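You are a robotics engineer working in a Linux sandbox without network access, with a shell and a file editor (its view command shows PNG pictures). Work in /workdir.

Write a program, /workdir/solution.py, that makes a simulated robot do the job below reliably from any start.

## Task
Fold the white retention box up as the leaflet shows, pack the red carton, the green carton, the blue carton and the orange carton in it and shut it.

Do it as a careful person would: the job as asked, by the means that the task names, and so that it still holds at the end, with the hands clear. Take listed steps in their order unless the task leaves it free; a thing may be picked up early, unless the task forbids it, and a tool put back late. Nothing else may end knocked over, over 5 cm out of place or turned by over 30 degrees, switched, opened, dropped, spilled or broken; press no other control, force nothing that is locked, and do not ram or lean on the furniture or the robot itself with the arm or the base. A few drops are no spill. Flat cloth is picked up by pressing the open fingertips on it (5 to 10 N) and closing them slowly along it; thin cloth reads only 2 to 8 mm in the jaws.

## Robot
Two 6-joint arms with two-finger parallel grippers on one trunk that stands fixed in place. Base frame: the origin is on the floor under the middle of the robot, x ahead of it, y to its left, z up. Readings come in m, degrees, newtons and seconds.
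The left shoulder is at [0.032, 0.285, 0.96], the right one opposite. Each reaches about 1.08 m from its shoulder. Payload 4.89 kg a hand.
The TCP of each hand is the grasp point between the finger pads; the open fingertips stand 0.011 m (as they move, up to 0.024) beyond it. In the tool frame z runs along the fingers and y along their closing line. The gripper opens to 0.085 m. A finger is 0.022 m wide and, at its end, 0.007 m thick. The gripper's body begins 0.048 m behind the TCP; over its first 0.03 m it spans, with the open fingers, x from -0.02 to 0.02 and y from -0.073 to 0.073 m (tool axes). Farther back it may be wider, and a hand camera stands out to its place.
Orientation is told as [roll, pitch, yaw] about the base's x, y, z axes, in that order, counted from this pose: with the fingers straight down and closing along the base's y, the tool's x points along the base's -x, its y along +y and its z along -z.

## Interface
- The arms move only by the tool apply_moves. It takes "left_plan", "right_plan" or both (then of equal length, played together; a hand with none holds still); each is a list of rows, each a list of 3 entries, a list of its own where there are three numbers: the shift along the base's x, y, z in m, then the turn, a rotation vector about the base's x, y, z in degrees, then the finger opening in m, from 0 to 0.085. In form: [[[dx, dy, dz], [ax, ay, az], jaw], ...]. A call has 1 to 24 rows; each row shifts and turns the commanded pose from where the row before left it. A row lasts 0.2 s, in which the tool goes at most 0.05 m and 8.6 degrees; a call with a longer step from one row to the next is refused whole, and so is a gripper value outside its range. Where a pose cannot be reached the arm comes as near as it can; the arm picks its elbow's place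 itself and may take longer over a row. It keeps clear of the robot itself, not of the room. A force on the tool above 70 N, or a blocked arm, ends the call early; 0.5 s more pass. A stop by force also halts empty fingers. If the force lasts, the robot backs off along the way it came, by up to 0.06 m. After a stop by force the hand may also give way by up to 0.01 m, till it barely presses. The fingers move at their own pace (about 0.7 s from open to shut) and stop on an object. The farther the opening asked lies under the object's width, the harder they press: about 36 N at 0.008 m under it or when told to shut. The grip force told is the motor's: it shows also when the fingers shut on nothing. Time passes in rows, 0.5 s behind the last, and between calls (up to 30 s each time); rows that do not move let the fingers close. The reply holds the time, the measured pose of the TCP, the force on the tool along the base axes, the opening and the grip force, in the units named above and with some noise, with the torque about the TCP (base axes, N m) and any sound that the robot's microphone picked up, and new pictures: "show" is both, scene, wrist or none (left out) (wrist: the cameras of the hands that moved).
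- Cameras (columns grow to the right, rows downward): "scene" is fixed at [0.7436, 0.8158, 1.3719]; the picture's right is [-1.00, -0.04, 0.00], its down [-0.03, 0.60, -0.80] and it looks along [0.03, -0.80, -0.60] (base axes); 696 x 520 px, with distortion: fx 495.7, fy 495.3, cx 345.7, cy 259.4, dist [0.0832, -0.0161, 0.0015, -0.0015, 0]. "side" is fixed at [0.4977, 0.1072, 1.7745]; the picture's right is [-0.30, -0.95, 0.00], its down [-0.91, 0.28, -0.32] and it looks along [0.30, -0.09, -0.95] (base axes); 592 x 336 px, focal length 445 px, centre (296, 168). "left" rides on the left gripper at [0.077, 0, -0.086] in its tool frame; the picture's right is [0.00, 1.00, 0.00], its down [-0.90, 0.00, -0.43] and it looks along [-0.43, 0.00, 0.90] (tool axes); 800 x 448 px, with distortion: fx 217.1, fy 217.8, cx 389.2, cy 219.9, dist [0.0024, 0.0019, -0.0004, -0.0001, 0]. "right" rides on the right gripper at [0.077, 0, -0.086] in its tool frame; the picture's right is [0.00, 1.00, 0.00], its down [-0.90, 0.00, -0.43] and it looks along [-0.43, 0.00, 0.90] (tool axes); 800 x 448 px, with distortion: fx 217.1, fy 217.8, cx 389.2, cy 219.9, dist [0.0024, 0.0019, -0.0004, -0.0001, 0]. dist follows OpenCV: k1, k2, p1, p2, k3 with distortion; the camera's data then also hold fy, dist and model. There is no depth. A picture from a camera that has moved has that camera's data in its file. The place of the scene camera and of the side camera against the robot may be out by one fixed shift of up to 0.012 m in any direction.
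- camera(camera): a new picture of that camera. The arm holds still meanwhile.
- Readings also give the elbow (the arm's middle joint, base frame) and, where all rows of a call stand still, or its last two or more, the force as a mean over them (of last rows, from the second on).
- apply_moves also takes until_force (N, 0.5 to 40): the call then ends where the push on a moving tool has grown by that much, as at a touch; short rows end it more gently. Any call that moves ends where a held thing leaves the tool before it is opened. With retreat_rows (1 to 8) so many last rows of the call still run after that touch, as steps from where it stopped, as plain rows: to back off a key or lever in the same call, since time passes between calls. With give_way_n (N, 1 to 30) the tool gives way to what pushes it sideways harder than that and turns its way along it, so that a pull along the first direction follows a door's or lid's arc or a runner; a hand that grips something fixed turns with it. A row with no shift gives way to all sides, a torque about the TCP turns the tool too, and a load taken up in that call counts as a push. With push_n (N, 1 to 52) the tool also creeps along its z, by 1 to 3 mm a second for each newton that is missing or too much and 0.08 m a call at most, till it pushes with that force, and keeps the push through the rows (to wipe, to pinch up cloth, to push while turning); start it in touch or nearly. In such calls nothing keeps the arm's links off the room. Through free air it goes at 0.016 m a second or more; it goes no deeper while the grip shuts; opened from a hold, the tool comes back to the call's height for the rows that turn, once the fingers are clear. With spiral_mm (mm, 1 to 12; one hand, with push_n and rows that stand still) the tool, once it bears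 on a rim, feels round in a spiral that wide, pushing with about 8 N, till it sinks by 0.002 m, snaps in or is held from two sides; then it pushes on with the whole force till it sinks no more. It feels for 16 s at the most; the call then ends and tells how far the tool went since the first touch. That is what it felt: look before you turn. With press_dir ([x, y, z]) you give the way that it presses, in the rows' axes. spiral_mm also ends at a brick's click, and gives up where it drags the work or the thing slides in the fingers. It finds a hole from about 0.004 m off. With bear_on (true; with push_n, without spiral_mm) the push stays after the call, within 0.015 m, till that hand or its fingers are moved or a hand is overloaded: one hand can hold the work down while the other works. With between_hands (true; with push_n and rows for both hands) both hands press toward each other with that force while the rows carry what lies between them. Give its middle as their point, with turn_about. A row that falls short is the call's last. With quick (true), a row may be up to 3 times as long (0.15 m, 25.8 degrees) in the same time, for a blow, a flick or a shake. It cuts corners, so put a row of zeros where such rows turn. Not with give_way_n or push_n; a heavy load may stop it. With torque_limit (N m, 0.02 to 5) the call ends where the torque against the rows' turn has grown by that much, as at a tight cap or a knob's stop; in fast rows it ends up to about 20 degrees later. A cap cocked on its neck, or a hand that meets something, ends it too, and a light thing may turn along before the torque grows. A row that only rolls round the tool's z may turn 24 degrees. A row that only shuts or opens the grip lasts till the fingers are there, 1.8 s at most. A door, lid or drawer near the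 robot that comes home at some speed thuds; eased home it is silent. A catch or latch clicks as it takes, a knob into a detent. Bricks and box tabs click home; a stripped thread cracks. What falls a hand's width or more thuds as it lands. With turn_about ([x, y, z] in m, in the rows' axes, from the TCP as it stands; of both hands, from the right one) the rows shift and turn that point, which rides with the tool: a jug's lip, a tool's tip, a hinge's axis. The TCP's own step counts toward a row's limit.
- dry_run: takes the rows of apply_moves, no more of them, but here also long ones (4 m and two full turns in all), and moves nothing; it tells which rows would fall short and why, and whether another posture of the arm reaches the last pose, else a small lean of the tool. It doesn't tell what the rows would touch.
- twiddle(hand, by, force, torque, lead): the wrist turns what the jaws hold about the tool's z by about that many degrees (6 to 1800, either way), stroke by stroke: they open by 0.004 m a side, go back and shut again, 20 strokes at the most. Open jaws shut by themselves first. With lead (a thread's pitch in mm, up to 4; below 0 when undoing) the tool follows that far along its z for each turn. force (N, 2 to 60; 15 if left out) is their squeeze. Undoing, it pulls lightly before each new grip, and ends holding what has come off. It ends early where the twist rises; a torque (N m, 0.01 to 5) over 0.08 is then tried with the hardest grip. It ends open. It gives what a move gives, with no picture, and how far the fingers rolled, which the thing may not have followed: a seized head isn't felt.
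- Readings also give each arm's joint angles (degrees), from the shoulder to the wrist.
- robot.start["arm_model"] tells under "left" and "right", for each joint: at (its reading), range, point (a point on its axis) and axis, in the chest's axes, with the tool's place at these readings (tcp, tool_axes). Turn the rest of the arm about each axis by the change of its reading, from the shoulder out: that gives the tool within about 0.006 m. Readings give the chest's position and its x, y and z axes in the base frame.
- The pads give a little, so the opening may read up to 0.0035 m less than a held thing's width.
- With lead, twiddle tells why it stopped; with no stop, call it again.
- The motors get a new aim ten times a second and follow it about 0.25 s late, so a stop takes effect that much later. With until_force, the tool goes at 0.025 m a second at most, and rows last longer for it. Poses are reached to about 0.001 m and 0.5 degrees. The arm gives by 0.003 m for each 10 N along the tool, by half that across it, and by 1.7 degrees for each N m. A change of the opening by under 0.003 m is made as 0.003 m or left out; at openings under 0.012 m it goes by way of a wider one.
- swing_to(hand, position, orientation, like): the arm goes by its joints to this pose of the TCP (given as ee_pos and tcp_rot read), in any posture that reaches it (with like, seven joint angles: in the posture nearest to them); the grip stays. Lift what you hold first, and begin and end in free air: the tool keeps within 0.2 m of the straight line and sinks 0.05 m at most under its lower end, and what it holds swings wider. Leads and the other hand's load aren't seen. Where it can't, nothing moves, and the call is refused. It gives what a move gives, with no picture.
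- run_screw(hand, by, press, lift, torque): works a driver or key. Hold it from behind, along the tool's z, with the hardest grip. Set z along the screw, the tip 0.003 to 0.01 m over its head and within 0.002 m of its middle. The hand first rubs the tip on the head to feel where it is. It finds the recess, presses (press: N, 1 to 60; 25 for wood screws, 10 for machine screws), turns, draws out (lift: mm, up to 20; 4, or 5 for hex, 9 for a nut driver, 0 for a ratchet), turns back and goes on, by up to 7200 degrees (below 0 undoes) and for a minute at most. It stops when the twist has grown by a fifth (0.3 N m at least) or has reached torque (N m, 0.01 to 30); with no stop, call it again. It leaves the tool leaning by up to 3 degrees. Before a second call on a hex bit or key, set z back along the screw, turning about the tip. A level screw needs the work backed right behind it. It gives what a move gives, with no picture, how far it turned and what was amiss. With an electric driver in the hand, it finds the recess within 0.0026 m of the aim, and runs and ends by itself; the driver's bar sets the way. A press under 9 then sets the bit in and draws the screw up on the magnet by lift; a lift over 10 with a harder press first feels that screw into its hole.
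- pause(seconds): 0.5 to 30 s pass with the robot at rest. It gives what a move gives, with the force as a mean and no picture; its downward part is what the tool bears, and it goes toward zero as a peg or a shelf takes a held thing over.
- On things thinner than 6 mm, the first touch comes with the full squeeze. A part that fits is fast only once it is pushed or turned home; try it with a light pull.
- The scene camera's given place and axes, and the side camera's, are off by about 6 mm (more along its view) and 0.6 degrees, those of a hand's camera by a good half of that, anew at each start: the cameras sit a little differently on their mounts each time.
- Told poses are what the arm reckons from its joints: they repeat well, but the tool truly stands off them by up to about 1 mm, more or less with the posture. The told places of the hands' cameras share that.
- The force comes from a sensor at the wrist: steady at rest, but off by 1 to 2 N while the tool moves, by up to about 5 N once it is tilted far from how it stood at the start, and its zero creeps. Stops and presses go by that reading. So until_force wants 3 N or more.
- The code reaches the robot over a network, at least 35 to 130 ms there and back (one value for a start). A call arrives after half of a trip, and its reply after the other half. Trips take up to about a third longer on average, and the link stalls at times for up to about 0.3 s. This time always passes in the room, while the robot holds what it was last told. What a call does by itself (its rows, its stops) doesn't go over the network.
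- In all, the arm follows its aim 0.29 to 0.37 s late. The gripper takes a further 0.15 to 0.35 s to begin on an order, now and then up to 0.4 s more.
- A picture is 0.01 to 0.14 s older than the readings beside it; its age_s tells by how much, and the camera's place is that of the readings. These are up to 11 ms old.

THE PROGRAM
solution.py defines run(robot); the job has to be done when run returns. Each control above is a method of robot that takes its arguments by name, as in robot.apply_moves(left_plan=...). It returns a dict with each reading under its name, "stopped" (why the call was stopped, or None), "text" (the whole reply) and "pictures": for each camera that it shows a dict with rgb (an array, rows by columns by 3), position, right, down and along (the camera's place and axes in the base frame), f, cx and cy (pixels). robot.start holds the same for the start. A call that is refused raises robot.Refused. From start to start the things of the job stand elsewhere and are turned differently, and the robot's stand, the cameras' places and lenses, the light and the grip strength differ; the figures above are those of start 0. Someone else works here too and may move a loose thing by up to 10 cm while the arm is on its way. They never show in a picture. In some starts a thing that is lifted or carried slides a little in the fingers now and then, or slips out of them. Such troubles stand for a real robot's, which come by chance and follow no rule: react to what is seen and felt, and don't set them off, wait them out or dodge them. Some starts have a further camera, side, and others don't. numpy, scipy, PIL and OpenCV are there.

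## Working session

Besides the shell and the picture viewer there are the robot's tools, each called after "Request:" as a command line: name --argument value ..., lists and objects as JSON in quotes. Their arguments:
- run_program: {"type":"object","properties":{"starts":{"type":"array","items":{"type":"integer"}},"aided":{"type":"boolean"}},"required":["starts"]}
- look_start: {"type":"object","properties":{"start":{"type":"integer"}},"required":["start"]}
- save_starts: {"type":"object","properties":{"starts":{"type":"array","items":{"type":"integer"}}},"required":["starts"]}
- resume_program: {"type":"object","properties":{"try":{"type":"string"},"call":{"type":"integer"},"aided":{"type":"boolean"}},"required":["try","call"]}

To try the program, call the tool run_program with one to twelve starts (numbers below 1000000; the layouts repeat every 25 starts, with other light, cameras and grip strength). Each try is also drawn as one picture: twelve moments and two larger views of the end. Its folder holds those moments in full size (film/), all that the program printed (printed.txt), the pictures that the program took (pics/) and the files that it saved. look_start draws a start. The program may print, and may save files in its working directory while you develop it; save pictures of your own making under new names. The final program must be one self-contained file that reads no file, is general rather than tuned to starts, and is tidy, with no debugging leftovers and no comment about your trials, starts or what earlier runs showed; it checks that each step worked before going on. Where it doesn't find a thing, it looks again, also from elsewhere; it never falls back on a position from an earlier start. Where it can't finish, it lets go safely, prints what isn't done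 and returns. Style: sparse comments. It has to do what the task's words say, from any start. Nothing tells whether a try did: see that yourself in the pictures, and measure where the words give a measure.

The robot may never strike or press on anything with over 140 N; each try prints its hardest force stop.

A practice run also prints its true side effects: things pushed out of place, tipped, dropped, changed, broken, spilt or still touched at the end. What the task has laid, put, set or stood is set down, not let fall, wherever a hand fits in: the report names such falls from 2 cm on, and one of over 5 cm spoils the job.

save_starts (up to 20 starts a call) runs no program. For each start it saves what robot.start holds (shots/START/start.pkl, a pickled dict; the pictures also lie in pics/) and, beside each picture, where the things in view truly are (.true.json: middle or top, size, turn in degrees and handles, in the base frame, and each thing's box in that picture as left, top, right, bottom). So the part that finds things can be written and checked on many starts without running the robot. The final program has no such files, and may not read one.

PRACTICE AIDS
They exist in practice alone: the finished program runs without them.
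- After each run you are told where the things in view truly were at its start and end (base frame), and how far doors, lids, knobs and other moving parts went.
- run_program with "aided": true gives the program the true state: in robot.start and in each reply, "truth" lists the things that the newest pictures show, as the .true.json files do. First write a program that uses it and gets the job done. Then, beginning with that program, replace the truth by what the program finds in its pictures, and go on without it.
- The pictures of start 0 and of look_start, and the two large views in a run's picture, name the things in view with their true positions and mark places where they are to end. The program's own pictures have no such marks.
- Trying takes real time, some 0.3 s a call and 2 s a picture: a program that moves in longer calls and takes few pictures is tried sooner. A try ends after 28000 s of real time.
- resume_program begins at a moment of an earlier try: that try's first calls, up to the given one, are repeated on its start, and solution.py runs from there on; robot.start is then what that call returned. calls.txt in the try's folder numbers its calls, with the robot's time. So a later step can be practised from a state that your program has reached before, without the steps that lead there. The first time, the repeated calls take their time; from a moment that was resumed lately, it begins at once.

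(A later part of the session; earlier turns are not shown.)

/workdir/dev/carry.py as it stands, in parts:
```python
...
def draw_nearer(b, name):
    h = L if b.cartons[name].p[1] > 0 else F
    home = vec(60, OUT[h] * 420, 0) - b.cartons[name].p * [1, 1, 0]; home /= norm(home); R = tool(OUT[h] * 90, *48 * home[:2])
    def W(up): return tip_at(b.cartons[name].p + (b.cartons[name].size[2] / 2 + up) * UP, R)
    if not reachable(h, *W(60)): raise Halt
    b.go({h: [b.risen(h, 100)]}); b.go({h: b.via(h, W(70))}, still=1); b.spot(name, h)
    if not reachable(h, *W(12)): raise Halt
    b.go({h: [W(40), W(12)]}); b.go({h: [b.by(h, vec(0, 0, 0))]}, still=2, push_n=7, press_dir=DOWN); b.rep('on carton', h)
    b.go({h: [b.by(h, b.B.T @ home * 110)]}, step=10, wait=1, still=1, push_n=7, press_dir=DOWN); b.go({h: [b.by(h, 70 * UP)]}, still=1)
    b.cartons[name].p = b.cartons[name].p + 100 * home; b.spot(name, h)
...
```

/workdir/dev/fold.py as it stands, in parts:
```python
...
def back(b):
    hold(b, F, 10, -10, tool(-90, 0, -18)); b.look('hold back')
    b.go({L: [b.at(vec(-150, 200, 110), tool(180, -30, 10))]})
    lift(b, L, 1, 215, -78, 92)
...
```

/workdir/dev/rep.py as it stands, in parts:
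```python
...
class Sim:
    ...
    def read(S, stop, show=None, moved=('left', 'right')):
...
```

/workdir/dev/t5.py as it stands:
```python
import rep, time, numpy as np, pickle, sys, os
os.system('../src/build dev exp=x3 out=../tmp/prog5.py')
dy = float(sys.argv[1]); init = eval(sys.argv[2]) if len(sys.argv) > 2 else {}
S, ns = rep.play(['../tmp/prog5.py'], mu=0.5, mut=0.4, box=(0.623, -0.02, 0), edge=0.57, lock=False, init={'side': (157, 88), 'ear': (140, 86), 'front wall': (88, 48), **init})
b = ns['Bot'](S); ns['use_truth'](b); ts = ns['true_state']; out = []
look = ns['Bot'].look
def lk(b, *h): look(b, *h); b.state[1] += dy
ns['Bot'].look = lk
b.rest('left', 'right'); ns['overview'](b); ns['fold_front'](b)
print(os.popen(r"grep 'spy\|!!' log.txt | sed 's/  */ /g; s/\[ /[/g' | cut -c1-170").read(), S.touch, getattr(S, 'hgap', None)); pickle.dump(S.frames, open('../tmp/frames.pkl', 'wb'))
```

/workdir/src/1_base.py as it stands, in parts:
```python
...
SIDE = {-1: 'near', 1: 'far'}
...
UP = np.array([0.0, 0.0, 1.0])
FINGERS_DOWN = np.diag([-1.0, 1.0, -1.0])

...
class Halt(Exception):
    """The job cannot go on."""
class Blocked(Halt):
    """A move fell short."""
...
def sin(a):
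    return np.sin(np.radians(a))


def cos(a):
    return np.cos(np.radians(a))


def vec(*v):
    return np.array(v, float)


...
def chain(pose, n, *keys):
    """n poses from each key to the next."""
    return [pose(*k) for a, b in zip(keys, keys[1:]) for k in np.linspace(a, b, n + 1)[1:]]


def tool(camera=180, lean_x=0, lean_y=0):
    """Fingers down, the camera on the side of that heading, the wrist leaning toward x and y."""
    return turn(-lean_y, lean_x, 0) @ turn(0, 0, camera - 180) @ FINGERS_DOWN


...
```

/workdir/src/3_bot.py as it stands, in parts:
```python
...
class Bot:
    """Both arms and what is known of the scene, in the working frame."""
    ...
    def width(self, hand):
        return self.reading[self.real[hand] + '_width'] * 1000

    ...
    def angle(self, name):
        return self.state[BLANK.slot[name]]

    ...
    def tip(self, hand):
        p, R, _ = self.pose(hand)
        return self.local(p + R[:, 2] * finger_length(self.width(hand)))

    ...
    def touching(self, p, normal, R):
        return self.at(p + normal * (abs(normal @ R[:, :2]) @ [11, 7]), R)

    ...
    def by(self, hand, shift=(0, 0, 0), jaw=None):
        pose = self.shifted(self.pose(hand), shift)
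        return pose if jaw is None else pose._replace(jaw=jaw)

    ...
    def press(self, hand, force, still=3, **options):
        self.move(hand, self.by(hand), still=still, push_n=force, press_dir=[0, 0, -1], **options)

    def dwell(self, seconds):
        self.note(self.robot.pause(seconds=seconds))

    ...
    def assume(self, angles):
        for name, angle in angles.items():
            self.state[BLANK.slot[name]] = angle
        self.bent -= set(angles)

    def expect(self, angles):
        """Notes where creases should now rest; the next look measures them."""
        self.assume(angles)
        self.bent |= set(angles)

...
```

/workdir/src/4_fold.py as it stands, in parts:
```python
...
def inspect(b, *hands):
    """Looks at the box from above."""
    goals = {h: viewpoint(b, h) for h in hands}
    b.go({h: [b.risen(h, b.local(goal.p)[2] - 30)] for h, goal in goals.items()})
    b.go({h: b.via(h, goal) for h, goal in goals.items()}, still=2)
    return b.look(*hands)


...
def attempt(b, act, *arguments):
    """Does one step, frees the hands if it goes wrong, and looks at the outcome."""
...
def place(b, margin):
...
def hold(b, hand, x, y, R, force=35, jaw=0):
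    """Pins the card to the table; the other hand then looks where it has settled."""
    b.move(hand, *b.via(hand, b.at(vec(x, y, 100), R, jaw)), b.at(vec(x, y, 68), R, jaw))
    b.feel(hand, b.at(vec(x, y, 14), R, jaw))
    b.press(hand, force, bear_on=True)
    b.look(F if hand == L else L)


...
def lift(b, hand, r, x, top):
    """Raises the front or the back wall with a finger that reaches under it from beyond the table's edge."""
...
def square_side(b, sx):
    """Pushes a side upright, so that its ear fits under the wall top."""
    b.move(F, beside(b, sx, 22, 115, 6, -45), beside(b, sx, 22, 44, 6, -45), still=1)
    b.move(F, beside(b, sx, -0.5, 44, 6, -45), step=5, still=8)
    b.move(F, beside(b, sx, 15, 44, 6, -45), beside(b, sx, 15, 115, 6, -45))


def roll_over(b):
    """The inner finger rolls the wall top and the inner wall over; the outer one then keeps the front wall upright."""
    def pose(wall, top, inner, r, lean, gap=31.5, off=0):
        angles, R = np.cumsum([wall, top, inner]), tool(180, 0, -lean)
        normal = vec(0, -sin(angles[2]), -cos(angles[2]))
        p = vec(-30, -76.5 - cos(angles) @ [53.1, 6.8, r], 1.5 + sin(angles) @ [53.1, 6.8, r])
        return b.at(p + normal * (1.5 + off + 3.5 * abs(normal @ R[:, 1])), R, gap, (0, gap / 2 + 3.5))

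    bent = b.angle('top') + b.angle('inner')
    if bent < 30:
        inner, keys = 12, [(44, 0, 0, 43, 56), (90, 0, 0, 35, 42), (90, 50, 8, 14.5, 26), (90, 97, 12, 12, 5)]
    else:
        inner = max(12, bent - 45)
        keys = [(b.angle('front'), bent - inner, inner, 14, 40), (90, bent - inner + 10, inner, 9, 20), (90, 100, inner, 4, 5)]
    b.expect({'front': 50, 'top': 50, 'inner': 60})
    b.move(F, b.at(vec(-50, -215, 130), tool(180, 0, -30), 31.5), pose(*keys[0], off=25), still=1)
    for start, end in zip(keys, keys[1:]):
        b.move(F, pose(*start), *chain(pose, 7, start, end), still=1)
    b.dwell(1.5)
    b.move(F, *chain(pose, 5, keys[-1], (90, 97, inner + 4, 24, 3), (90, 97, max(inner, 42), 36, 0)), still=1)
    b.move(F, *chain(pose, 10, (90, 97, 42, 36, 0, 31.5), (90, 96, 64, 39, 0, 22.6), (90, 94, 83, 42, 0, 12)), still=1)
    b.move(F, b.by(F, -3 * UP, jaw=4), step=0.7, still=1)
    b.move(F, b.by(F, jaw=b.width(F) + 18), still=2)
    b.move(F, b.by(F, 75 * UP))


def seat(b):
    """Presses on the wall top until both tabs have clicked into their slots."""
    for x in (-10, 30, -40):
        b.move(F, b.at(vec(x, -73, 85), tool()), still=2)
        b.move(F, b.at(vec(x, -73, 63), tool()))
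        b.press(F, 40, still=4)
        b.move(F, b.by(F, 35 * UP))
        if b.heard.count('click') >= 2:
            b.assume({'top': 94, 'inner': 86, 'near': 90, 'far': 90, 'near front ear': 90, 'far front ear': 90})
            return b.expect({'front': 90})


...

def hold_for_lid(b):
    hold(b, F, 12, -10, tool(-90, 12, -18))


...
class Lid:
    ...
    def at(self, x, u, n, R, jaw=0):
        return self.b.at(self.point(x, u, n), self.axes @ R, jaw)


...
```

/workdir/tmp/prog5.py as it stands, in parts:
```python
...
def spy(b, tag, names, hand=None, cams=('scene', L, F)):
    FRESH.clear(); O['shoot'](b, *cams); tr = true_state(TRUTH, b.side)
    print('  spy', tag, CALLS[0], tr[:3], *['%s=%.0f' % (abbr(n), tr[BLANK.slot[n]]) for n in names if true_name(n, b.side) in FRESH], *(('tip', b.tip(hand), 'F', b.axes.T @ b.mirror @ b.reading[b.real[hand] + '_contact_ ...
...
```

Request:
resume_program --try "041_start0" --call 207 --aided true

```text
start 0: the program ran to its end; ended at 520 s after 85 calls; force stops 0; side effects: none; picture: runs/045_start0/film.png
truly, at the start (base frame, m): white retention box middle [0.758, -0.028, 0.741], turned -41.0 degrees; red carton middle [0.907, 0.421, 0.75], turned 113.0 degrees; white retention box inside top [0.759, -0.027, 0.743], turned -41.0 degrees; green carton middle [0.845, 0.325, 0.75], turned -139.0 degrees; blue carton middle [0.665, -0.337, 0.75], turned 31.0 degrees; orange carton middle [0.868, -0.366, 0.75], turned 47.0 degrees; white retention box inner wall middle [0.652, -0.151, 0.741], turned to -0.0 degrees (shut 90.0, open 0.0); white retention box wall top middle [0.671, -0.129, 0.741], turned to -0.0 degrees (shut 90.0, open 0.0); white retention box left front ear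 middle [0.602, -0.029, 0.741], turned to -0.0 degrees (shut 90.0, open 0.0); white retention box front wall middle [0.691, -0.106, 0.741], turned to -0.0 degrees (shut 90.0, open 0.0); white retention box left side middle [0.669, 0.049, 0.741], turned to -0.0 degrees (shut 90.0, open 0.0); white retention box right front ear middle [0.78, -0.183, 0.741], turned to -0.0 degrees (shut 90.0, open 0.0); white retention box left back ear middle [0.736, 0.126, 0.741], turned to 0.0 degrees (shut 90.0, open 0.0); white retention box left lid wing middle [0.811, 0.197, 0.741], turned to 0.0 degrees (shut 90.0, open 0.0); white retention box right side middle [0.848, -0.106, 0.741], turned to -0.0 degrees (shut 90.0, open 0.0)
truly, at the end (base frame, m): white retention box middle [0.626, -0.023, 0.741], turned 0.0 degrees; red carton middle [0.907, 0.421, 0.75], turned 113.0 degrees; white retention box inside top [0.626, -0.021, 0.743], turned 0.0 degrees; green carton middle [0.753, 0.469, 0.75], turned -139.0 degrees; blue carton middle [0.665, -0.337, 0.75], turned 31.0 degrees; orange carton middle [0.868, -0.366, 0.75], turned 47.0 degrees; white retention box lid flap middle [0.624, 0.272, 0.742], turned to 0.0 degrees (shut 90.0, open 0.0); white retention box right lid wing middle [0.732, 0.182, 0.742], turned to 1.1 degrees (shut 90.0, open 0.0); white retention box inner wall middle [0.626, -0.122, 0.802], turned to 34.6 degrees (shut 90.0, open 0.0); white retention box wall top middle [0.626, -0.14, 0.779], turned to 56.8 degrees (shut 90.0, open 0.0); white retention box lid middle [0.625, 0.178, 0.742], turned to -0.2 degrees (shut 90.0, open 0.0); white retention box right front ear middle [0.689, -0.099, 0.769], turned to 84.2 degrees (shut 90.0, open 0.0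); white retention box front wall middle [0.626, -0.12, 0.759], turned to 40.3 degrees (shut 90.0, open 0.0); white retention box left lid wing middle [0.518, 0.181, 0.742], turned to -0.0 degrees (shut 90.0, open 0.0); white retention box right back ear middle [0.689, 0.052, 0.769], turned to 86.5 degrees (shut 90.0, open 0.0); white retention box left front ear middle [0.565, -0.098, 0.767], turned to 87.6 degrees (shut 90.0, open 0.0)
truly, parts that move: white retention box inner wall turns from 90 (shut) to 0 (open) degrees: -0 at the start, -0 to 62.7 on the way, 34.6 at the end; white retention box wall top turns from 90 (shut) to 0 (open) degrees: -0 at the start, -0 to 98.9 on the way, 56.8 at the end; white retention box left front ear turns from 90 (shut) to 0 (open) degrees: -0 at the start, -0 to 90 on the way, 87.6 at the end; white retention box front wall turns from 90 (shut) to 0 (open) degrees: -0 at the start, -0 to 90.5 on the way, 40.3 at the end; white retention box left side turns from 90 (shut) to 0 (open) degrees: -0 at the start, -0 to 91.9 on the way, 91.1 at the end; white retention box right front ear turns from 90 (shut) to 0 (open) degrees: -0 at the start, -0 to 90.1 on the way, 84.2 at the end; white retention box left back ear turns from 90 (shut) to 0 (open) degrees: 0 at the start, 0 to 87.8 on the way, 87.7 at the end; white retention box left lid wing turns from 90 (shut) to 0 (open) degrees: 0 at the start, 0 to 0 on the way, -0 at the end
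```

```bash
cd /workdir; ./spyshow 045; grep 'spy\|!!' dev/log.txt | sed 's/  */ /g' | cut -c1-150
```

```text
L0 attempt t=419 [623.1 -20.7 0.1] sup 0.90 err [-0.9 0.3 0.1] far=90
L1 hold t=428 [623.3 -20.5 0.1] sup 0.90 err [-0.7 0.5 0.1]
L2 fold_front t=445 [624.3 -20.4 -0.] sup 0.88 err [-0.7 0.6 -0.] front=49(48)
roll_over 33 [625. -21. 0.] front=46 top=1 inner=1 near=92 far=89 NFE=88 FFE=86 tip [-30.5 -182.1 34.3] F [1. 0.3 1.]
roll_over 36 [625. -21. 0.] front=87 top=4 inner=3 near=92 far=88 NFE=90 FFE=89 tip [-30.4 -95. 84.1] F [1.1 -1.6 -0.3]
roll_over 39 [625. -21. 0.] front=90 top=38 inner=12 near=92 far=88 NFE=90 FFE=90 tip [-29.5 -77.1 63.2] F [2.1 -1.7 8.1]
roll_over 42 [625. -22. 0.] front=89 top=85 inner=19 near=91 far=89 NFE=90 FFE=90 tip [-29.3 -75.4 53.3] F [-1.2 0.4 13.]
roll_over 46 [625. -22. 0.] front=90 top=99 inner=41 near=91 far=90 NFE=90 FFE=90 tip [-30. -63.5 34.1] F [-1.7 -2.5 16.]
roll_over 49 [625. -22. 0.] front=89 top=97 inner=62 near=91 far=90 NFE=90 FFE=90 tip [-29.4 -63.6 18.1] F [0.9 20.2 19.9]
roll_over 52 [625. -23. 0.] front=89 top=97 inner=63 near=91 far=90 NFE=90 FFE=90 tip [-29.1 -64. 13.4] F [1.7 21.2 16.]
roll_over 55 [626. -23. 0.] front=87 top=86 inner=51 near=91 far=90 NFE=90 FFE=90 tip [-29.5 -64. 18.7] F [0.7 1.1 2.5]
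seat 59 [626. -23. 0.] front=52 top=57 inner=34 near=91 far=89 NFE=88 FFE=86 tip [-9.9 -72.9 85.3] F [-0.2 0.4 0.4]
seat 65 [626. -23. 0.] front=52 top=57 inner=35 near=91 far=89 NFE=88 FFE=86 tip [29.6 -73.5 84.8] F [0.1 0.4 -0.2]
seat 71 [626. -23. 0.] front=52 top=57 inner=35 near=91 far=89 NFE=88 FFE=86 tip [-40.6 -72.8 85.] F [1.2 0.5 0.3]
L3 attempt t=511 [624. -22.5 0.2] sup 0.83 err [-2. 0.5 0.2] front=43(40) top=34(57) inner=59(35) NFE=82(88) FFE=89(84)
Stopped: end. Not done: fold and lock the front wall; fold the back wall up; fold the wings and the flap; set the wings upright; raise the back wall again; pack the red c
 spy roll_over 20 [623. -20. -0.] front=48 top=35 inner=72 near=88 far=88 NFE=86 FFE=86 tip [ -30. -125.9 65.7] F [0. 0. 0.]
 spy roll_over 23 [623. -20. -0.] front=68 top=36 inner=73 near=88 far=88 NFE=88 FFE=88 tip [-30.1 -81.9 55. ] F [ -0.6 -11.2 21.8]
 spy roll_over 26 [622.7 -19.4 -0.1] front=68 top=38 inner=82 near=90 far=90 NFE=93 FFE=93 tip [-30.4 -81.1 52.1] F [-1.5 -6.5 34.4]
 !! Blocked stopped in row 2 (right hand): the force on the tool passed its limit in roll_over
```

```bash
cd /workdir; python - <<'EOF'
s = open('src/4_fold.py').read()
a, c = s.index("    b.move(F, *chain(pose, 5, keys[-1]"), s.index('def seat(b):')
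new = '''    b.move(F, *chain(pose, 5, keys[-1], (90, 97, inner + 4, 25, 3), (90, 97, max(inner, 42), 40, 0)), still=1)


def tuck(b):
    """Closes the inner wall against the front wall under a light push, so that the tabs skid over the floor."""
    def pose(gap, drop):
        return b.at(vec(-30, -78, height - drop), tool(), gap, (0, -gap / 2))

    height = b.tip(F)[2]
    b.press(F, 7)
    b.move(F, *chain(pose, 9, (34, 0), (22, 9)), still=2, push_n=7, press_dir=DOWN)
    height = b.tip(F)[2]
    b.move(F, *chain(pose, 9, (22, 0), (12, 0)), still=2, push_n=7, press_dir=DOWN)
    b.move(F, b.by(F, vec(0, -1, 0), jaw=7), still=3, push_n=10, press_dir=DOWN)
    b.press(F, 35)
    b.move(F, b.by(F, 10 * UP))
    b.move(F, b.by(F, jaw=b.width(F) + 18), still=2)
    b.move(F, b.by(F, 75 * UP))


'''
s = s[:a] + new + s[c:]
s = s.replace("gap=31.5", "gap=34").replace("-30), 31.5)", "-30), 34)").replace("    roll_over(b)\n", "    roll_over(b)\n    tuck(b)\n")
open('src/4_fold.py', 'w').write(s)
s = open('src/1_base.py').read()
s = s.replace("FINGERS_DOWN = ", "DOWN = [0, 0, -1]\nFINGERS_DOWN = ", 1)
open('src/1_base.py', 'w').write(s)
s = open('src/3_bot.py').read()
s = s.replace("press_dir=[0, 0, -1]", "press_dir=DOWN")
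open('src/3_bot.py', 'w').write(s)
EOF
cat > src/x3.py <<'EOF'
N = ['front', 'top', 'inner', 'near', 'far', 'near front ear', 'far front ear']
_move = Bot.move
def move(b, hand, *poses, **kw):
    f = sys._getframe(1); who = (f.f_back if f.f_code.co_name == 'press' else f).f_code.co_name; r = _move(b, hand, *poses, **kw)
    if who == 'tuck' or who in ('roll_over', 'seat') and kw.get('still') and b.tip(F)[2] < 60: spy(b, who + ' w=%.1f' % b.width(F), N, F, cams=('scene', L))
    return r
Bot.move = move
def fold(b, act, least, margin=15):
    place(b, margin); attempt(b, act); raise Halt('end')
EOF
src/build dev exp=x3 resume=041_start0:5
```

```text
/workdir/runs/041_start0 call 207
```

Request:
resume_program --try "041_start0" --call 207 --aided true

```text
start 0: the program ran to its end; ended at 526 s after 95 calls; force stops 0; side effects: none; picture: runs/046_start0/film.png
truly, at the start (base frame, m): white retention box middle [0.758, -0.028, 0.741], turned -41.0 degrees; red carton middle [0.907, 0.421, 0.75], turned 113.0 degrees; white retention box inside top [0.759, -0.027, 0.743], turned -41.0 degrees; green carton middle [0.845, 0.325, 0.75], turned -139.0 degrees; blue carton middle [0.665, -0.337, 0.75], turned 31.0 degrees; orange carton middle [0.868, -0.366, 0.75], turned 47.0 degrees; white retention box inner wall middle [0.652, -0.151, 0.741], turned to -0.0 degrees (shut 90.0, open 0.0); white retention box wall top middle [0.671, -0.129, 0.741], turned to -0.0 degrees (shut 90.0, open 0.0); white retention box left front ear middle [0.602, -0.029, 0.741], turned to -0.0 degrees (shut 90.0, open 0.0); white retention box front wall middle [0.691, -0.106, 0.741], turned to -0.0 degrees (shut 90.0, open 0.0); white retention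 box left side middle [0.669, 0.049, 0.741], turned to -0.0 degrees (shut 90.0, open 0.0); white retention box right front ear middle [0.78, -0.183, 0.741], turned to -0.0 degrees (shut 90.0, open 0.0); white retention box left back ear middle [0.736, 0.126, 0.741], turned to 0.0 degrees (shut 90.0, open 0.0); white retention box left lid wing middle [0.811, 0.197, 0.741], turned to 0.0 degrees (shut 90.0, open 0.0); white retention box right side middle [0.848, -0.106, 0.741], turned to -0.0 degrees (shut 90.0, open 0.0)
truly, at the end (base frame, m): white retention box middle [0.625, -0.021, 0.741], turned 0.0 degrees; red carton middle [0.907, 0.421, 0.75], turned 113.0 degrees; white retention box inside top [0.625, -0.02, 0.743], turned 0.0 degrees; green carton middle [0.753, 0.469, 0.75], turned -139.0 degrees; blue carton middle [0.665, -0.337, 0.75], turned 31.0 degrees; orange carton middle [0.868, -0.366, 0.75], turned 47.0 degrees; white retention box lid flap middle [0.627, 0.273, 0.742], turned to 0.0 degrees (shut 90.0, open 0.0); white retention box right lid wing middle [0.734, 0.183, 0.742], turned to 1.1 degrees (shut 90.0, open 0.0); white retention box wall top middle [0.625, -0.13, 0.786], turned to 57.9 degrees (shut 90.0, open 0.0); white retention box inner wall middle [0.625, -0.107, 0.804], turned to 37.0 degrees (shut 90.0, open 0.0); white retention box lid middle [0.626, 0.18, 0.742], turned to -0.2 degrees (shut 90.0, open 0.0); white retention box right front ear middle [0.688, -0.097, 0.769], turned to 86.4 degrees (shut 90.0, open 0.0); white retention box front wall middle [0.625, -0.115, 0.762], turned to 51.0 degrees (shut 90.0, open 0.0); white retention box left lid wing middle [0.519, 0.184, 0.742], turned to -0.0 degrees (shut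 90.0, open 0.0); white retention box right back ear middle [0.688, 0.053, 0.769], turned to 86.5 degrees (shut 90.0, open 0.0); white retention box left front ear middle [0.563, -0.095, 0.767], turned to 88.3 degrees (shut 90.0, open 0.0)
truly, parts that move: white retention box inner wall turns from 90 (shut) to 0 (open) degrees: -0 at the start, -0 to 65.6 on the way, 37 at the end; white retention box wall top turns from 90 (shut) to 0 (open) degrees: -0 at the start, -0 to 99 on the way, 57.9 at the end; white retention box left front ear turns from 90 (shut) to 0 (open) degrees: -0 at the start, -0 to 90 on the way, 88.3 at the end; white retention box front wall turns from 90 (shut) to 0 (open) degrees: -0 at the start, -0 to 90.5 on the way, 51 at the end; white retention box left side turns from 90 (shut) to 0 (open) degrees: -0 at the start, -0 to 91.9 on the way, 91.3 at the end; white retention box right front ear turns from 90 (shut) to 0 (open) degrees: -0 at the start, -0 to 90.1 on the way, 86.4 at the end; white retention box left back ear turns from 90 (shut) to 0 (open) degrees: 0 at the start, 0 to 87.8 on the way, 87.7 at the end; white retention box left lid wing turns from 90 (shut) to 0 (open) degrees: 0 at the start, 0 to 0 on the way, -0 at the end
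```

```bash
cd /workdir; ./spyshow 046
```

```text
L0 attempt t=419 [622.8 -20.4 0.] sup 0.90 err [-0.2 0.6 0.] far=90
L1 hold t=428 [623. -20.5 -0.] sup 0.90 err [0. 0.5 -0.]
L2 fold_front t=444 [623.9 -20. -0.1] sup 0.89 err [-0.1 1. -0.1] front=48(47)
roll_over w=34.0 33 [624. -21. 0.] front=46 top=1 inner=1 near=92 far=89 NFE=88 FFE=86 tip [-29.1 -183. 34.1] F [1.6 -0.4 1.]
roll_over w=34.4 38 [625. -21. 0.] front=89 top=76 inner=20 near=92 far=88 NFE=90 FFE=90 tip [-30. -76.4 53.9] F [0.3 0.5 12.4]
roll_over w=39.9 42 [625. -21. 0.] front=90 top=99 inner=42 near=91 far=90 NFE=90 FFE=90 tip [-29.9 -62.6 31.] F [-1.5 -4.6 16.2]
tuck w=39.7 45 [625. -21. 0.] front=90 top=99 inner=43 near=91 far=90 NFE=90 FFE=90 tip [-29.8 -62.7 31.] F [1.2 -4.5 7.4]
tuck w=33.2 48 [625. -21. 0.] front=90 top=99 inner=58 near=91 far=90 NFE=90 FFE=90 tip [-29.9 -65.5 31.6] F [3. 1.4 8.3]
tuck w=16.8 51 [625. -21. 0.] front=89 top=97 inner=62 near=91 far=90 NFE=90 FFE=90 tip [-30.2 -71.4 33.7] F [0.9 3.6 5.]
tuck w=16.0 54 [625. -21. 0.] front=89 top=95 inner=65 near=91 far=90 NFE=90 FFE=90 tip [-30.4 -72. 34.] F [-2. 4.6 12.2]
tuck w=16.0 57 [625. -21. 0.] front=89 top=95 inner=65 near=91 far=90 NFE=90 FFE=90 tip [-30.3 -72.1 33.9] F [-7.2 0.4 34.3]
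tuck w=16.0 60 [625. -21. 0.] front=89 top=95 inner=66 near=91 far=90 NFE=90 FFE=90 tip [-30.2 -72.1 34.] F [-1.8 3.3 10.7]
tuck w=34.0 63 [625. -21. 0.] front=88 top=88 inner=50 near=91 far=90 NFE=90 FFE=90 tip [-29.9 -71.5 35.9] F [1. 1.4 2.3]
tuck w=34.0 66 [625. -21. 0.] front=52 top=58 inner=37 near=91 far=89 NFE=88 FFE=86 tip [-31.4 -74.4 105.3] F [0.5 0.6 -0.2]
seat w=0.0 71 [625. -21. 0.] front=51 top=70 inner=50 near=91 far=90 NFE=89 FFE=89 tip [-9.8 -71.4 55.1] F [-9.3 -1.6 37.]
seat w=0.0 77 [625. -21. 0.] front=50 top=70 inner=50 near=91 far=91 NFE=88 FFE=89 tip [30.1 -71.5 54.9] F [-7.8 -1.1 38.1]
seat w=0.0 83 [625. -21. 0.] front=50 top=71 inner=49 near=91 far=90 NFE=89 FFE=90 tip [-39.9 -72.2 54.8] F [-7.4 -2.2 37.5]
L3 attempt t=516 [623. -20.9 -0.5] sup 0.78 err [-2. 0.1 -0.5] front=53(51) top=38(58) inner=60(37) NFE=82(88) FFE=81(86)
Stopped: end. Not done: fold and lock the front wall; fold the back wall up; fold the wings and the flap; set the wings upright; raise the back wall again; pack the red c
```

```bash
cd /workdir; ls runs/046_start0/pics | grep png | tail -28 | tr '\n' ' '; grep -n "^2[45][0-9]" runs/046_start0/calls.txt | cut -c1-110 | head -20
```

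```text
283_left.png 286_scene.png 287_left.png 289_scene.png 290_left.png 292_scene.png 293_left.png 295_scene.png 296_left.png 298_scene.png 299_left.png 301_scene.png 302_left.png 304_scene.png 305_left.png 307_scene.png 308_left.png 310_scene.png 311_left.png 315_scene.png 316_left.png 321_scene.png 322_left.png 327_scene.png 328_left.png 333_left.png 334_right.png 335_scene.png 240:240 462.4 s camera
241:241 464.9 s apply_moves
242:242 467.5 s apply_moves
243:243 470.0 s apply_moves
244:244 470.1 s camera
245:245 470.2 s camera
246:246 472.3 s pause
247:247 475.3 s apply_moves
248:248 475.4 s camera
249:249 475.5 s camera
250:250 477.0 s apply_moves
251:251 477.1 s camera
252:252 477.2 s camera
253:253 480.2 s apply_moves
254:254 480.3 s camera
255:255 480.4 s camera
256:256 484.3 s apply_moves
257:257 484.4 s camera
258:258 484.5 s camera
259:259 486.1 s apply_moves
```

```bash
cd /workdir; python - <<'EOF'
import cv2, numpy as np
d='runs/046_start0/pics/'
ims=[]
for n in (290,296,299):
    a=cv2.imread(d+'%d_left.png'%n)[0:300,200:600]; s=cv2.imread(d+'%d_scene.png'%(n-1))[170:320,370:570]
    ims.append(np.vstack([a,cv2.resize(s,(400,300),interpolation=cv2.INTER_CUBIC)]))
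cv2.imwrite('tmp/a.png',np.hstack(ims))
EOF
```

```text
(no output)
```

View /workdir/tmp/a.png

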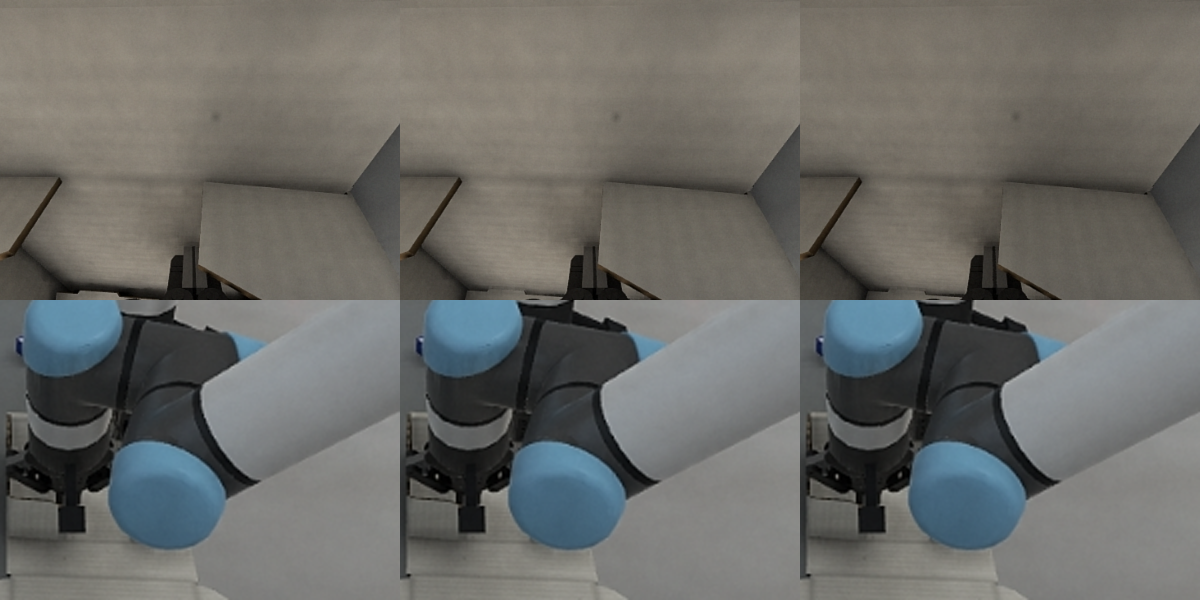

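```bash
cd /workdir; python - <<'EOF'
s = open('src/4_fold.py').read()
a, c = s.index("def roll_over(b):"), s.index('def hold_for_lid')
new = '''def on_inner_wall(x, wall, top, inner, r, off=0):
    """A point off the inner wall's outer face, r from its crease, and that face's normal."""
    angles = np.cumsum([wall, top, inner])
    normal = vec(0, -sin(angles[2]), -cos(angles[2]))
    p = vec(x, -76.5 - cos(angles) @ [53.1, 6.8, r], 1.5 + sin(angles) @ [53.1, 6.8, r])
    return p + normal * (1.5 + off), normal


def roll_over(b):
    """Rolls the wall top and the inner wall over the upright front wall, and lets them spring back."""
    def pose(wall, top, inner, r, lean, off=0):
        return b.touching(*on_inner_wall(-30, wall, top, inner, r, off), tool(180, 0, -lean))

    b.expect({'front': 52, 'top': 55, 'inner': 18})
    b.move(F, b.at(vec(-60, -215, 130), tool(180, -10, -25)), b.at(vec(-70, -215, 70), tool(180, -20, -35)),
           pose(40, 0, 0, 39, 56, 12), pose(44, 0, 0, 39, 56))
    b.move(F, *chain(pose, 6, (44, 0, 0, 39, 56), (90, 0, 0, 32, 42)), still=1)
    b.move(F, *chain(pose, 8, (90, 0, 0, 32, 42), (90, 50, 8, 11, 26)), still=1)
    b.move(F, *chain(pose, 6, (90, 50, 8, 11, 26), (90, 97, 12, 13, 5)), still=1)
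    b.dwell(1.5)
    b.move(F, *chain(pose, 4, (90, 97, 12, 13, 5), (90, 97, 14, 26, 5), (90, 97, 42, 38, 5)), still=1)
    b.dwell(1.5)
    b.move(F, *chain(pose, 7, (90, 97, 42, 38, 5), (53, 56, 20, 34, 30)), pose(53, 56, 20, 34, 30, 25))


def tuck(b):
    """One finger closes the inner wall down while the other keeps the front wall upright; they end pinching both."""
    def pose(wall, top, inner, r, lean, gap, off=0):
        return b.at(on_inner_wall(-50, wall, top, inner, r, off)[0], tool(180, 0, -lean), gap, (0, gap / 2))

    def astride(top, inner, r, lean):
        return pose(90, top, inner, r, lean, (on_inner_wall(0, 90, top, inner, r)[0][1] + 78.5) / cos(lean))

    inner = b.angle('top') + b.angle('inner') - 55
    start, upright = (b.angle('front'), 55, inner, 41, 35, 54), (88, 68, max(inner, 26), 41, 20, 54)
    b.move(F, pose(*start, off=25), still=3)
    b.move(F, pose(*start), *chain(pose, 12, start, upright), still=1)
    b.move(F, *chain(astride, 7, (72, upright[2] + 2, 41, 18), (85, max(inner, 35), 40, 12), (85, 60, 39, 5)), still=1)
    b.move(F, *chain(astride, 9, (85, 60, 39, 5), (76, 89, 36, 0), (70, 107, 33, 0)), still=1)
    b.move(F, b.by(F, vec(0, -1, 0), jaw=4), still=2)
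    if not 6 < b.width(F) < 13:
        raise Blocked('the inner wall did not go down')


def seat(b):
    """L presses on the wall top while F works the tabs into their slots."""
    R = tool(90, 12, 14)
    b.move(L, b.by(L, 20 * UP), b.at(vec(45, 10, 90), R), b.at(vec(50, -72, 90), R), still=1)
    b.move(L, b.at(vec(50, -72, 66), R))
    for _ in range(4):
        b.press(L, 22, bear_on=True)
        for jaw in (4, 13):
            b.move(F, b.by(F, jaw=jaw), still=2)
        b.press(L, 45)
        if b.heard.count('click') >= 2:
            b.assume({'top': 94, 'inner': 86, 'near': 90, 'far': 90, 'near front ear': 90, 'far front ear': 90})
            b.expect({'front': 90})
            break
    b.move(L, b.by(L, 35 * UP), b.by(L, vec(0, 110, 60)))
    b.move(F, b.by(F, jaw=32), still=2)
    b.move(F, b.by(F, 75 * UP))


def fold_front(b, *_):
    hold(b, L, 28, 18, tool(90, 5, 25))
    if b.angle('front') < 38:
        b.expect({'front': 48})
        lift(b, F, 88, -86, 88)
        inspect(b, F)
        if b.angle('front') < 38:
            raise Blocked('the front wall did not rise')
    for sx in SIDE:
        square_side(b, sx)
    if b.angle('top') + b.angle('inner') < 55:
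        roll_over(b)
    tuck(b)
    b.expect({'front': 50, 'top': 50, 'inner': 60})
    seat(b)


'''
s = s[:a] + new + s[c:]
open('src/4_fold.py', 'w').write(s)
s = open('src/1_base.py').read()
s = s.replace("DOWN = [0, 0, -1]\nFINGERS_DOWN = ", "FINGERS_DOWN = ", 1)
open('src/1_base.py', 'w').write(s)
s = open('src/3_bot.py').read()
s = s.replace("press_dir=DOWN", "press_dir=[0, 0, -1]")
open('src/3_bot.py', 'w').write(s)
EOF
sed -i "s/who == 'tuck' or who in ('roll_over', 'seat') and kw.get('still') and b.tip(F)\[2\] < 60/who in ('tuck', 'seat') and kw.get('still')/; s/spy(b, who + ' w=%.1f' % b.width(F), N, F, cams=('scene', L))/spy(b, who + ' w=%.1f' % b.width(F), N[:3], hand, cams=('scene', F))/" src/x3.py;  cd dev;  python t5.py 0 "{'side':(157,89),'ear':(140,80)}" 2>&1 | cut -c1-150 | sed -n '1,11p;$p'; python t5.py 0 "{'side':(157,89),'ear':(140,80),'wall top':(98,35),'inner wall':(120,72)}" 2>&1 | cut -c1-150 | sed -n '1,11p;$p'; cd ..; src/build dev exp=x3 resume=041_start0:5
```

```text
 spy tuck w=54.0 28 [623. -20. -0.] front=52 top=56 inner=18 tip [-50. -127.5 83.1] F [0. 0. 0.]
 spy tuck w=54.2 31 [623. -20. -0.] front=83 top=75 inner=23 tip [-50. -56.9 48.5] F [-0.3 -2.3 1.1]
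 spy tuck w=32.9 34 [623. -19.8 -0.1] front=90 top=97 inner=44 tip [-50. -61.3 24. ] F [-0.1 1.6 8. ]
 spy tuck w=12.1 37 [623. -19.8 -0.1] front=89 top=96 inner=80 tip [-50. -72.2 22.1] F [0. 4.2 -3.6]
 spy tuck w=9.7 40 [623. -19.8 -0.1] front=90 top=96 inner=85 tip [-50. -73.2 22.2] F [-1. 3.8 -2.3]
 spy seat w=9.7 43 [622.8 -20.5 -0. ] front=89 top=92 inner=88 tip [49.7 -72.1 83.7] F [0. 0. 0.]
 spy seat w=9.7 47 [622.9 -20.6 -0.2] front=90 top=96 inner=84 tip [50.1 -72. 56. ] F [0.9 3.8 21.2]
 spy seat w=9.7 50 [623. -20.6 -0.2] front=90 top=96 inner=84 tip [-50. -73.9 22.4] F [0. 1.7 3.3]
 spy seat w=13.2 53 [622.3 -21.6 0.4] front=90 top=96 inner=78 tip [-49.9 -73.7 23. ] F [0.5 1.4 2.7]
 spy seat w=13.3 56 [622.3 -21.8 0.5] front=90 top=97 inner=77 tip [50.8 -71.8 55.6] F [4.8 4. 44.4]
 spy seat w=13.3 59 [622.3 -21.8 0.5] front=90 top=96 inner=78 tip [50.6 -71.7 55.8] F [3.1 3.7 22. ]
 {} (0.0223, 'left cpl-1', 'right wrist', 63)
Traceback (most recent call last):
  File "/workdir/dev/t5.py", line 9, in <module>
    b.rest('left', 'right'); ns['overview'](b); ns['fold_front'](b)
                                                ~~~~~~~~~~~~~~~~^^^
  File "prog", line 994, in fold_front
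  File "prog", line 960, in tuck
Blocked: the inner wall did not go down
Blocked: the inner wall did not go down
/workdir/runs/041_start0 call 207
```

Request:
resume_program --try "041_start0" --call 207 --aided true

```text
start 0: the program ran to its end; ended at 516 s after 66 calls; force stops 0; side effects: none; picture: runs/047_start0/film.png
truly, at the start (base frame, m): white retention box middle [0.758, -0.028, 0.741], turned -41.0 degrees; red carton middle [0.907, 0.421, 0.75], turned 113.0 degrees; white retention box inside top [0.759, -0.027, 0.743], turned -41.0 degrees; green carton middle [0.845, 0.325, 0.75], turned -139.0 degrees; blue carton middle [0.665, -0.337, 0.75], turned 31.0 degrees; orange carton middle [0.868, -0.366, 0.75], turned 47.0 degrees; white retention box inner wall middle [0.652, -0.151, 0.741], turned to -0.0 degrees (shut 90.0, open 0.0); white retention box wall top middle [0.671, -0.129, 0.741], turned to -0.0 degrees (shut 90.0, open 0.0); white retention box left front ear middle [0.602, -0.029, 0.741], turned to -0.0 degrees (shut 90.0, open 0.0); white retention box front wall middle [0.691, -0.106, 0.741], turned to -0.0 degrees (shut 90.0, open 0.0); white retention box left side middle [0.669, 0.049, 0.741], turned to -0.0 degrees (shut 90.0, open 0.0); white retention box right front ear middle [0.78, -0.183, 0.741], turned to -0.0 degrees (shut 90.0, open 0.0); white retention box left back ear middle [0.736, 0.126, 0.741], turned to 0.0 degrees (shut 90.0, open 0.0); white retention box left lid wing middle [0.811, 0.197, 0.741], turned to 0.0 degrees (shut 90.0, open 0.0); white retention box right side middle [0.848, -0.106, 0.741], turned to -0.0 degrees (shut 90.0, open 0.0)
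truly, at the end (base frame, m): white retention box middle [0.623, -0.016, 0.741], turned -1.0 degrees; red carton middle [0.907, 0.421, 0.75], turned 113.0 degrees; white retention box inside top [0.623, -0.014, 0.743], turned -1.0 degrees; green carton middle [0.753, 0.469, 0.75], turned -139.0 degrees; blue carton middle [0.665, -0.337, 0.75], turned 31.0 degrees; orange carton middle [0.868, -0.366, 0.75], turned 47.0 degrees; white retention box lid flap middle [0.626, 0.279, 0.742], turned to 0.3 degrees (shut 90.0, open 0.0); white retention box right lid wing middle [0.733, 0.188, 0.742], turned to 1.1 degrees (shut 90.0, open 0.0); white retention box lid middle [0.625, 0.186, 0.742], turned to -0.3 degrees (shut 90.0, open 0.0); white retention box wall top middle [0.622, -0.124, 0.786], turned to 57.5 degrees (shut 90.0, open 0.0); white retention box inner wall middle [0.622, -0.1, 0.803], turned to 40.8 degrees (shut 90.0, open 0.0); white retention box right front ear middle [0.685, -0.091, 0.768], turned to 86.6 degrees (shut 90.0, open 0.0); white retention box front wall middle [0.622, -0.109, 0.762], turned to 51.7 degrees (shut 90.0, open 0.0); white retention box left lid wing middle [0.518, 0.19, 0.742], turned to -0.0 degrees (shut 90.0, open 0.0); white retention box right back ear middle [0.687, 0.059, 0.768], turned to 86.1 degrees (shut 90.0, open 0.0); white retention box back wall middle [0.624, 0.088, 0.742], turned to 0.2 degrees (shut 90.0, open 0.0)
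truly, parts that move: white retention box inner wall turns from 90 (shut) to 0 (open) degrees: -0 at the start, -0 to 74.7 on the way, 40.8 at the end; white retention box wall top turns from 90 (shut) to 0 (open) degrees: -0 at the start, -0 to 98.7 on the way, 57.5 at the end; white retention box left front ear turns from 90 (shut) to 0 (open) degrees: -0 at the start, -0 to 90 on the way, 88.2 at the end; white retention box front wall turns from 90 (shut) to 0 (open) degrees: -0 at the start, -0 to 90.5 on the way, 51.7 at the end; white retention box left side turns from 90 (shut) to 0 (open) degrees: -0 at the start, -0 to 91.5 on the way, 91.1 at the end; white retention box right front ear turns from 90 (shut) to 0 (open) degrees: -0 at the start, -0 to 90.1 on the way, 86.6 at the end; white retention box left back ear turns from 90 (shut) to 0 (open) degrees: 0 at the start, 0 to 87.8 on the way, 87.2 at the end; white retention box left lid wing turns from 90 (shut) to 0 (open) degrees: 0 at the start, 0 to 0 on the way, -0 at the end
```

```bash
cd /workdir; ./spyshow 047; grep 'spy\|!!' dev/log.txt | sed 's/  */ /g' | cut -c1-150
```

```text
L0 attempt t=419 [623.1 -20.7 0.1] sup 0.90 err [-0.9 0.3 0.1] far=90
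L1 hold t=428 [623.3 -20.5 0.1] sup 0.90 err [-0.7 0.5 0.1]
L2 fold_front t=444 [624.2 -20.1 -0.] sup 0.89 err [-0.8 0.9 -0.] front=48(47)
tuck w=54.0 41 [625. -21. 0.] front=52 top=56 inner=16 tip [-49.6 -126.9 82.7] F [0.9 0.4 0.8]
tuck w=54.4 44 [625. -21. 0.] front=84 top=76 inner=20 tip [-49.9 -57.5 48.7] F [1. -1.3 2.5]
tuck w=32.8 47 [626. -21. 0.] front=90 top=98 inner=40 tip [-49.9 -62.4 24.4] F [1.1 -1.4 7.8]
tuck w=19.5 50 [626. -22. 0.] front=89 top=90 inner=72 tip [-49.9 -69.9 21.3] F [3.4 8.2 0.5]
tuck w=19.1 53 [626. -22. 0.] front=89 top=89 inner=75 tip [-49.8 -70.4 21.4] F [4.4 9.1 0.5]
L3 attempt t=506 [620.6 -15.2 -0.9] sup 0.82 err [-2.4 0.8 0.1] front=52(52) top=74(58) inner=23(41) NFE=82(88) FFE=81(87)
Stopped: end. Not done: fold and lock the front wall; fold the back wall up; fold the wings and the flap; set the wings upright; raise the back wall again; pack the red c
 spy tuck w=54.0 20 [623. -20. -0.] front=48 top=35 inner=72 tip [ -50. -107.3 73.1] F [0. 0. 0.]
 spy tuck w=54.1 23 [623. -20. -0.] front=68 top=35 inner=72 tip [-50. -61. 29.9] F [-0.1 -1.9 -0.1]
 spy tuck w=48.9 26 [623. -19.9 -0. ] front=76 top=8 inner=111 tip [-50.1 -62.4 23.1] F [ -0.4 -1.9 -10.5]
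 spy tuck w=49.2 29 [622.9 -23.7 1.4] front=75 top=12 inner=109 tip [-48.4 -69.4 27. ] F [ 7.7 11.9 -13.1]
 spy tuck w=49.3 32 [622.7 -24.1 1.6] front=75 top=12 inner=109 tip [-48.4 -70.1 27. ] F [ 7.5 12.9 -13.1]
```

```bash
cd /workdir; python - <<'EOF'
s = open('src/4_fold.py').read()
a, c = s.index("def tuck(b):"), s.index('def seat(b):')
new = '''def tuck(b):
    """One finger closes the inner wall down while the other keeps the front wall upright; they end pinching both."""
    def pose(wall, top, inner, lean, gap, off=0):
        return b.at(on_inner_wall(-50, wall, top, inner, 41, off)[0], tool(180, 0, -lean), gap, (0, gap / 2))

    def outer(lean):
        return -78.3 + min(0, 38 * sin(lean))

    def astride(top, inner, lean):
        return pose(90, top, inner, lean, (on_inner_wall(0, 90, top, inner, 41)[0][1] - outer(lean)) / cos(lean))

    start = 52, 55, 18, 48, 62
    b.expect({'front': 50, 'top': 50, 'inner': 60})
    b.move(F, pose(*start, off=25), still=3)
    b.move(F, pose(*start), *chain(pose, 12, start, (88, 68, 26, 20, 54)), still=1)
    b.move(F, *chain(astride, 9, (72, 28, 18), (92, 35, 8), (97, 57, -4)), still=1)
    # The tabs meet the floor here; rolling the squeezing fingers lifts them over it.
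    height = b.tip(F)[2]
    for lean in (-4, -1, 2, 5, 2, 0):
        gap = b.width(F)
        pinch = b.at(vec(-50, outer(lean) + gap / 2, height), tool(180, 0, -lean), gap)
        b.move(F, pinch._replace(jaw=max(gap - 8, 2)), still=2)
    if not 6 < b.width(F) < 14:
        raise Blocked('the inner wall did not go down')


'''
s = s[:a] + new + s[c:]
s = s.replace('''    tuck(b)
    b.expect({'front': 50, 'top': 50, 'inner': 60})
''', '''    tuck(b)
''')
open('src/4_fold.py', 'w').write(s)
EOF
cd dev; python t5.py 0 "{'side':(157,89),'ear':(140,80),'wall top':(98,35),'inner wall':(120,72)}" 2>&1 | cut -c1-150 | sed -n '1,11p;$p'; cd ..; src/build dev exp=x3 resume=041_start0:5
```

```text
Traceback (most recent call last):
  File "/workdir/dev/t5.py", line 9, in <module>
    b.rest('left', 'right'); ns['overview'](b); ns['fold_front'](b)
                                                ~~~~~~~~~~~~~~~~^^^
  File "prog", line 1001, in fold_front
  File "prog", line 959, in tuck
  File "prog", line 1468, in move
  File "prog", line 589, in move
  File "prog", line 1405, in _go
  File "prog", line 584, in go
Blocked: stopped in row 1 (right hand): the force on the tool passed its limit
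Blocked: stopped in row 1 (right hand): the force on the tool passed its limit
/workdir/runs/041_start0 call 207
```

Request:
resume_program --try "041_start0" --call 207 --aided true

```text
start 0: the program ran to its end; ended at 524 s after 79 calls; force stops 0; side effects: none; picture: runs/048_start0/film.png
truly, at the start (base frame, m): white retention box middle [0.758, -0.028, 0.741], turned -41.0 degrees; red carton middle [0.907, 0.421, 0.75], turned 113.0 degrees; white retention box inside top [0.759, -0.027, 0.743], turned -41.0 degrees; green carton middle [0.845, 0.325, 0.75], turned -139.0 degrees; blue carton middle [0.665, -0.337, 0.75], turned 31.0 degrees; orange carton middle [0.868, -0.366, 0.75], turned 47.0 degrees; white retention box inner wall middle [0.652, -0.151, 0.741], turned to -0.0 degrees (shut 90.0, open 0.0); white retention box wall top middle [0.671, -0.129, 0.741], turned to -0.0 degrees (shut 90.0, open 0.0); white retention box left front ear middle [0.602, -0.029, 0.741], turned to -0.0 degrees (shut 90.0, open 0.0); white retention box front wall middle [0.691, -0.106, 0.741], turned to -0.0 degrees (shut 90.0, open 0.0); white retention box left side middle [0.669, 0.049, 0.741], turned to -0.0 degrees (shut 90.0, open 0.0); white retention box right front ear middle [0.78, -0.183, 0.741], turned to -0.0 degrees (shut 90.0, open 0.0); white retention box left back ear middle [0.736, 0.126, 0.741], turned to 0.0 degrees (shut 90.0, open 0.0); white retention box left lid wing middle [0.811, 0.197, 0.741], turned to 0.0 degrees (shut 90.0, open 0.0); white retention box right side middle [0.848, -0.106, 0.741], turned to -0.0 degrees (shut 90.0, open 0.0)
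truly, at the end (base frame, m): white retention box middle [0.623, -0.014, 0.741], turned -1.0 degrees; red carton middle [0.907, 0.421, 0.75], turned 113.0 degrees; white retention box inside top [0.623, -0.013, 0.743], turned -1.0 degrees; green carton middle [0.753, 0.469, 0.75], turned -139.0 degrees; blue carton middle [0.665, -0.337, 0.75], turned 31.0 degrees; orange carton middle [0.868, -0.366, 0.75], turned 47.0 degrees; white retention box lid flap middle [0.628, 0.28, 0.742], turned to 0.3 degrees (shut 90.0, open 0.0); white retention box right lid wing middle [0.733, 0.188, 0.742], turned to 1.1 degrees (shut 90.0, open 0.0); white retention box lid middle [0.626, 0.187, 0.742], turned to -0.1 degrees (shut 90.0, open 0.0); white retention box wall top middle [0.621, -0.123, 0.787], turned to 57.4 degrees (shut 90.0, open 0.0); white retention box inner wall middle [0.622, -0.098, 0.8], turned to 46.2 degrees (shut 90.0, open 0.0); white retention box right front ear middle [0.685, -0.09, 0.768], turned to 86.6 degrees (shut 90.0, open 0.0); white retention box front wall middle [0.622, -0.107, 0.762], turned to 51.8 degrees (shut 90.0, open 0.0); white retention box left lid wing middle [0.519, 0.192, 0.742], turned to -0.0 degrees (shut 90.0, open 0.0); white retention box right back ear middle [0.687, 0.06, 0.768], turned to 86.0 degrees (shut 90.0, open 0.0); white retention box back wall middle [0.625, 0.089, 0.742], turned to 0.1 degrees (shut 90.0, open 0.0)
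truly, parts that move: white retention box inner wall turns from 90 (shut) to 0 (open) degrees: -0 at the start, -0 to 81.1 on the way, 46.2 at the end; white retention box wall top turns from 90 (shut) to 0 (open) degrees: -0 at the start, -0 to 98.7 on the way, 57.4 at the end; white retention box left front ear turns from 90 (shut) to 0 (open) degrees: -0 at the start, -0 to 90.4 on the way, 88.2 at the end; white retention box front wall turns from 90 (shut) to 0 (open) degrees: -0 at the start, -0 to 90.5 on the way, 51.8 at the end; white retention box left side turns from 90 (shut) to 0 (open) degrees: -0 at the start, -0 to 91.6 on the way, 91.1 at the end; white retention box right front ear turns from 90 (shut) to 0 (open) degrees: -0 at the start, -0 to 90.4 on the way, 86.6 at the end; white retention box left back ear turns from 90 (shut) to 0 (open) degrees: 0 at the start, 0 to 87.8 on the way, 87.2 at the end; white retention box left lid wing turns from 90 (shut) to 0 (open) degrees: 0 at the start, 0 to 0 on the way, -0 at the end
```

```bash
cd /workdir; ./spyshow 048
```

```text
L0 attempt t=419 [622.8 -20.4 0.] sup 0.90 err [-0.2 0.6 0.] far=90
L1 hold t=428 [623. -20.5 -0.] sup 0.91 err [0. 0.5 -0.]
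L2 fold_front t=445 [623.6 -20. -0.1] sup 0.88 err [-0.4 1. -0.1] front=49(48)
tuck w=61.9 41 [625. -21. 0.] front=52 top=56 inner=16 tip [-49.5 -126.3 75.3] F [1.6 0.5 0.7]
tuck w=53.1 44 [625. -21. 0.] front=85 top=74 inner=20 tip [-50.4 -56.4 48.6] F [1.8 -1.2 1.8]
 stop: stopped in row 19 (right hand): the held thing left the tool; the commanded pose is now th
tuck w=31.5 48 [625. -21. 0.] front=90 top=98 inner=50 tip [-49.7 -65.1 20.] F [1.1 2.8 3.6]
tuck w=25.6 51 [625. -21. 0.] front=90 top=98 inner=59 tip [-49.9 -67.8 20.2] F [0.5 -4.3 5.4]
tuck w=22.5 54 [625. -21. 0.] front=90 top=94 inner=65 tip [-49.9 -67.7 20.3] F [-1.5 -9. 8.4]
tuck w=19.9 57 [625. -21. -1.] front=89 top=91 inner=71 tip [-49.9 -69.1 20.8] F [-0.8 -12.8 7.4]
tuck w=18.9 60 [625. -20. -1.] front=90 top=84 inner=80 tip [-49.8 -68.4 21.1] F [-0.8 -13.2 11.]
tuck w=19.1 63 [625. -20. -1.] front=90 top=84 inner=80 tip [-50. -68.2 21.] F [-2.7 -14. 14.6]
tuck w=19.1 66 [625. -20. -1.] front=90 top=83 inner=81 tip [-49.9 -68.2 20.6] F [-2. -14.2 14.8]
L3 attempt t=514 [620.5 -13.6 -1.2] sup 0.78 err [-2.5 0.4 -0.2] front=53(52) top=46(57) inner=59(46) NFE=82(88) FFE=81(87)
Stopped: end. Not done: fold and lock the front wall; fold the back wall up; fold the wings and the flap; set the wings upright; raise the back wall again; pack the red c
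```

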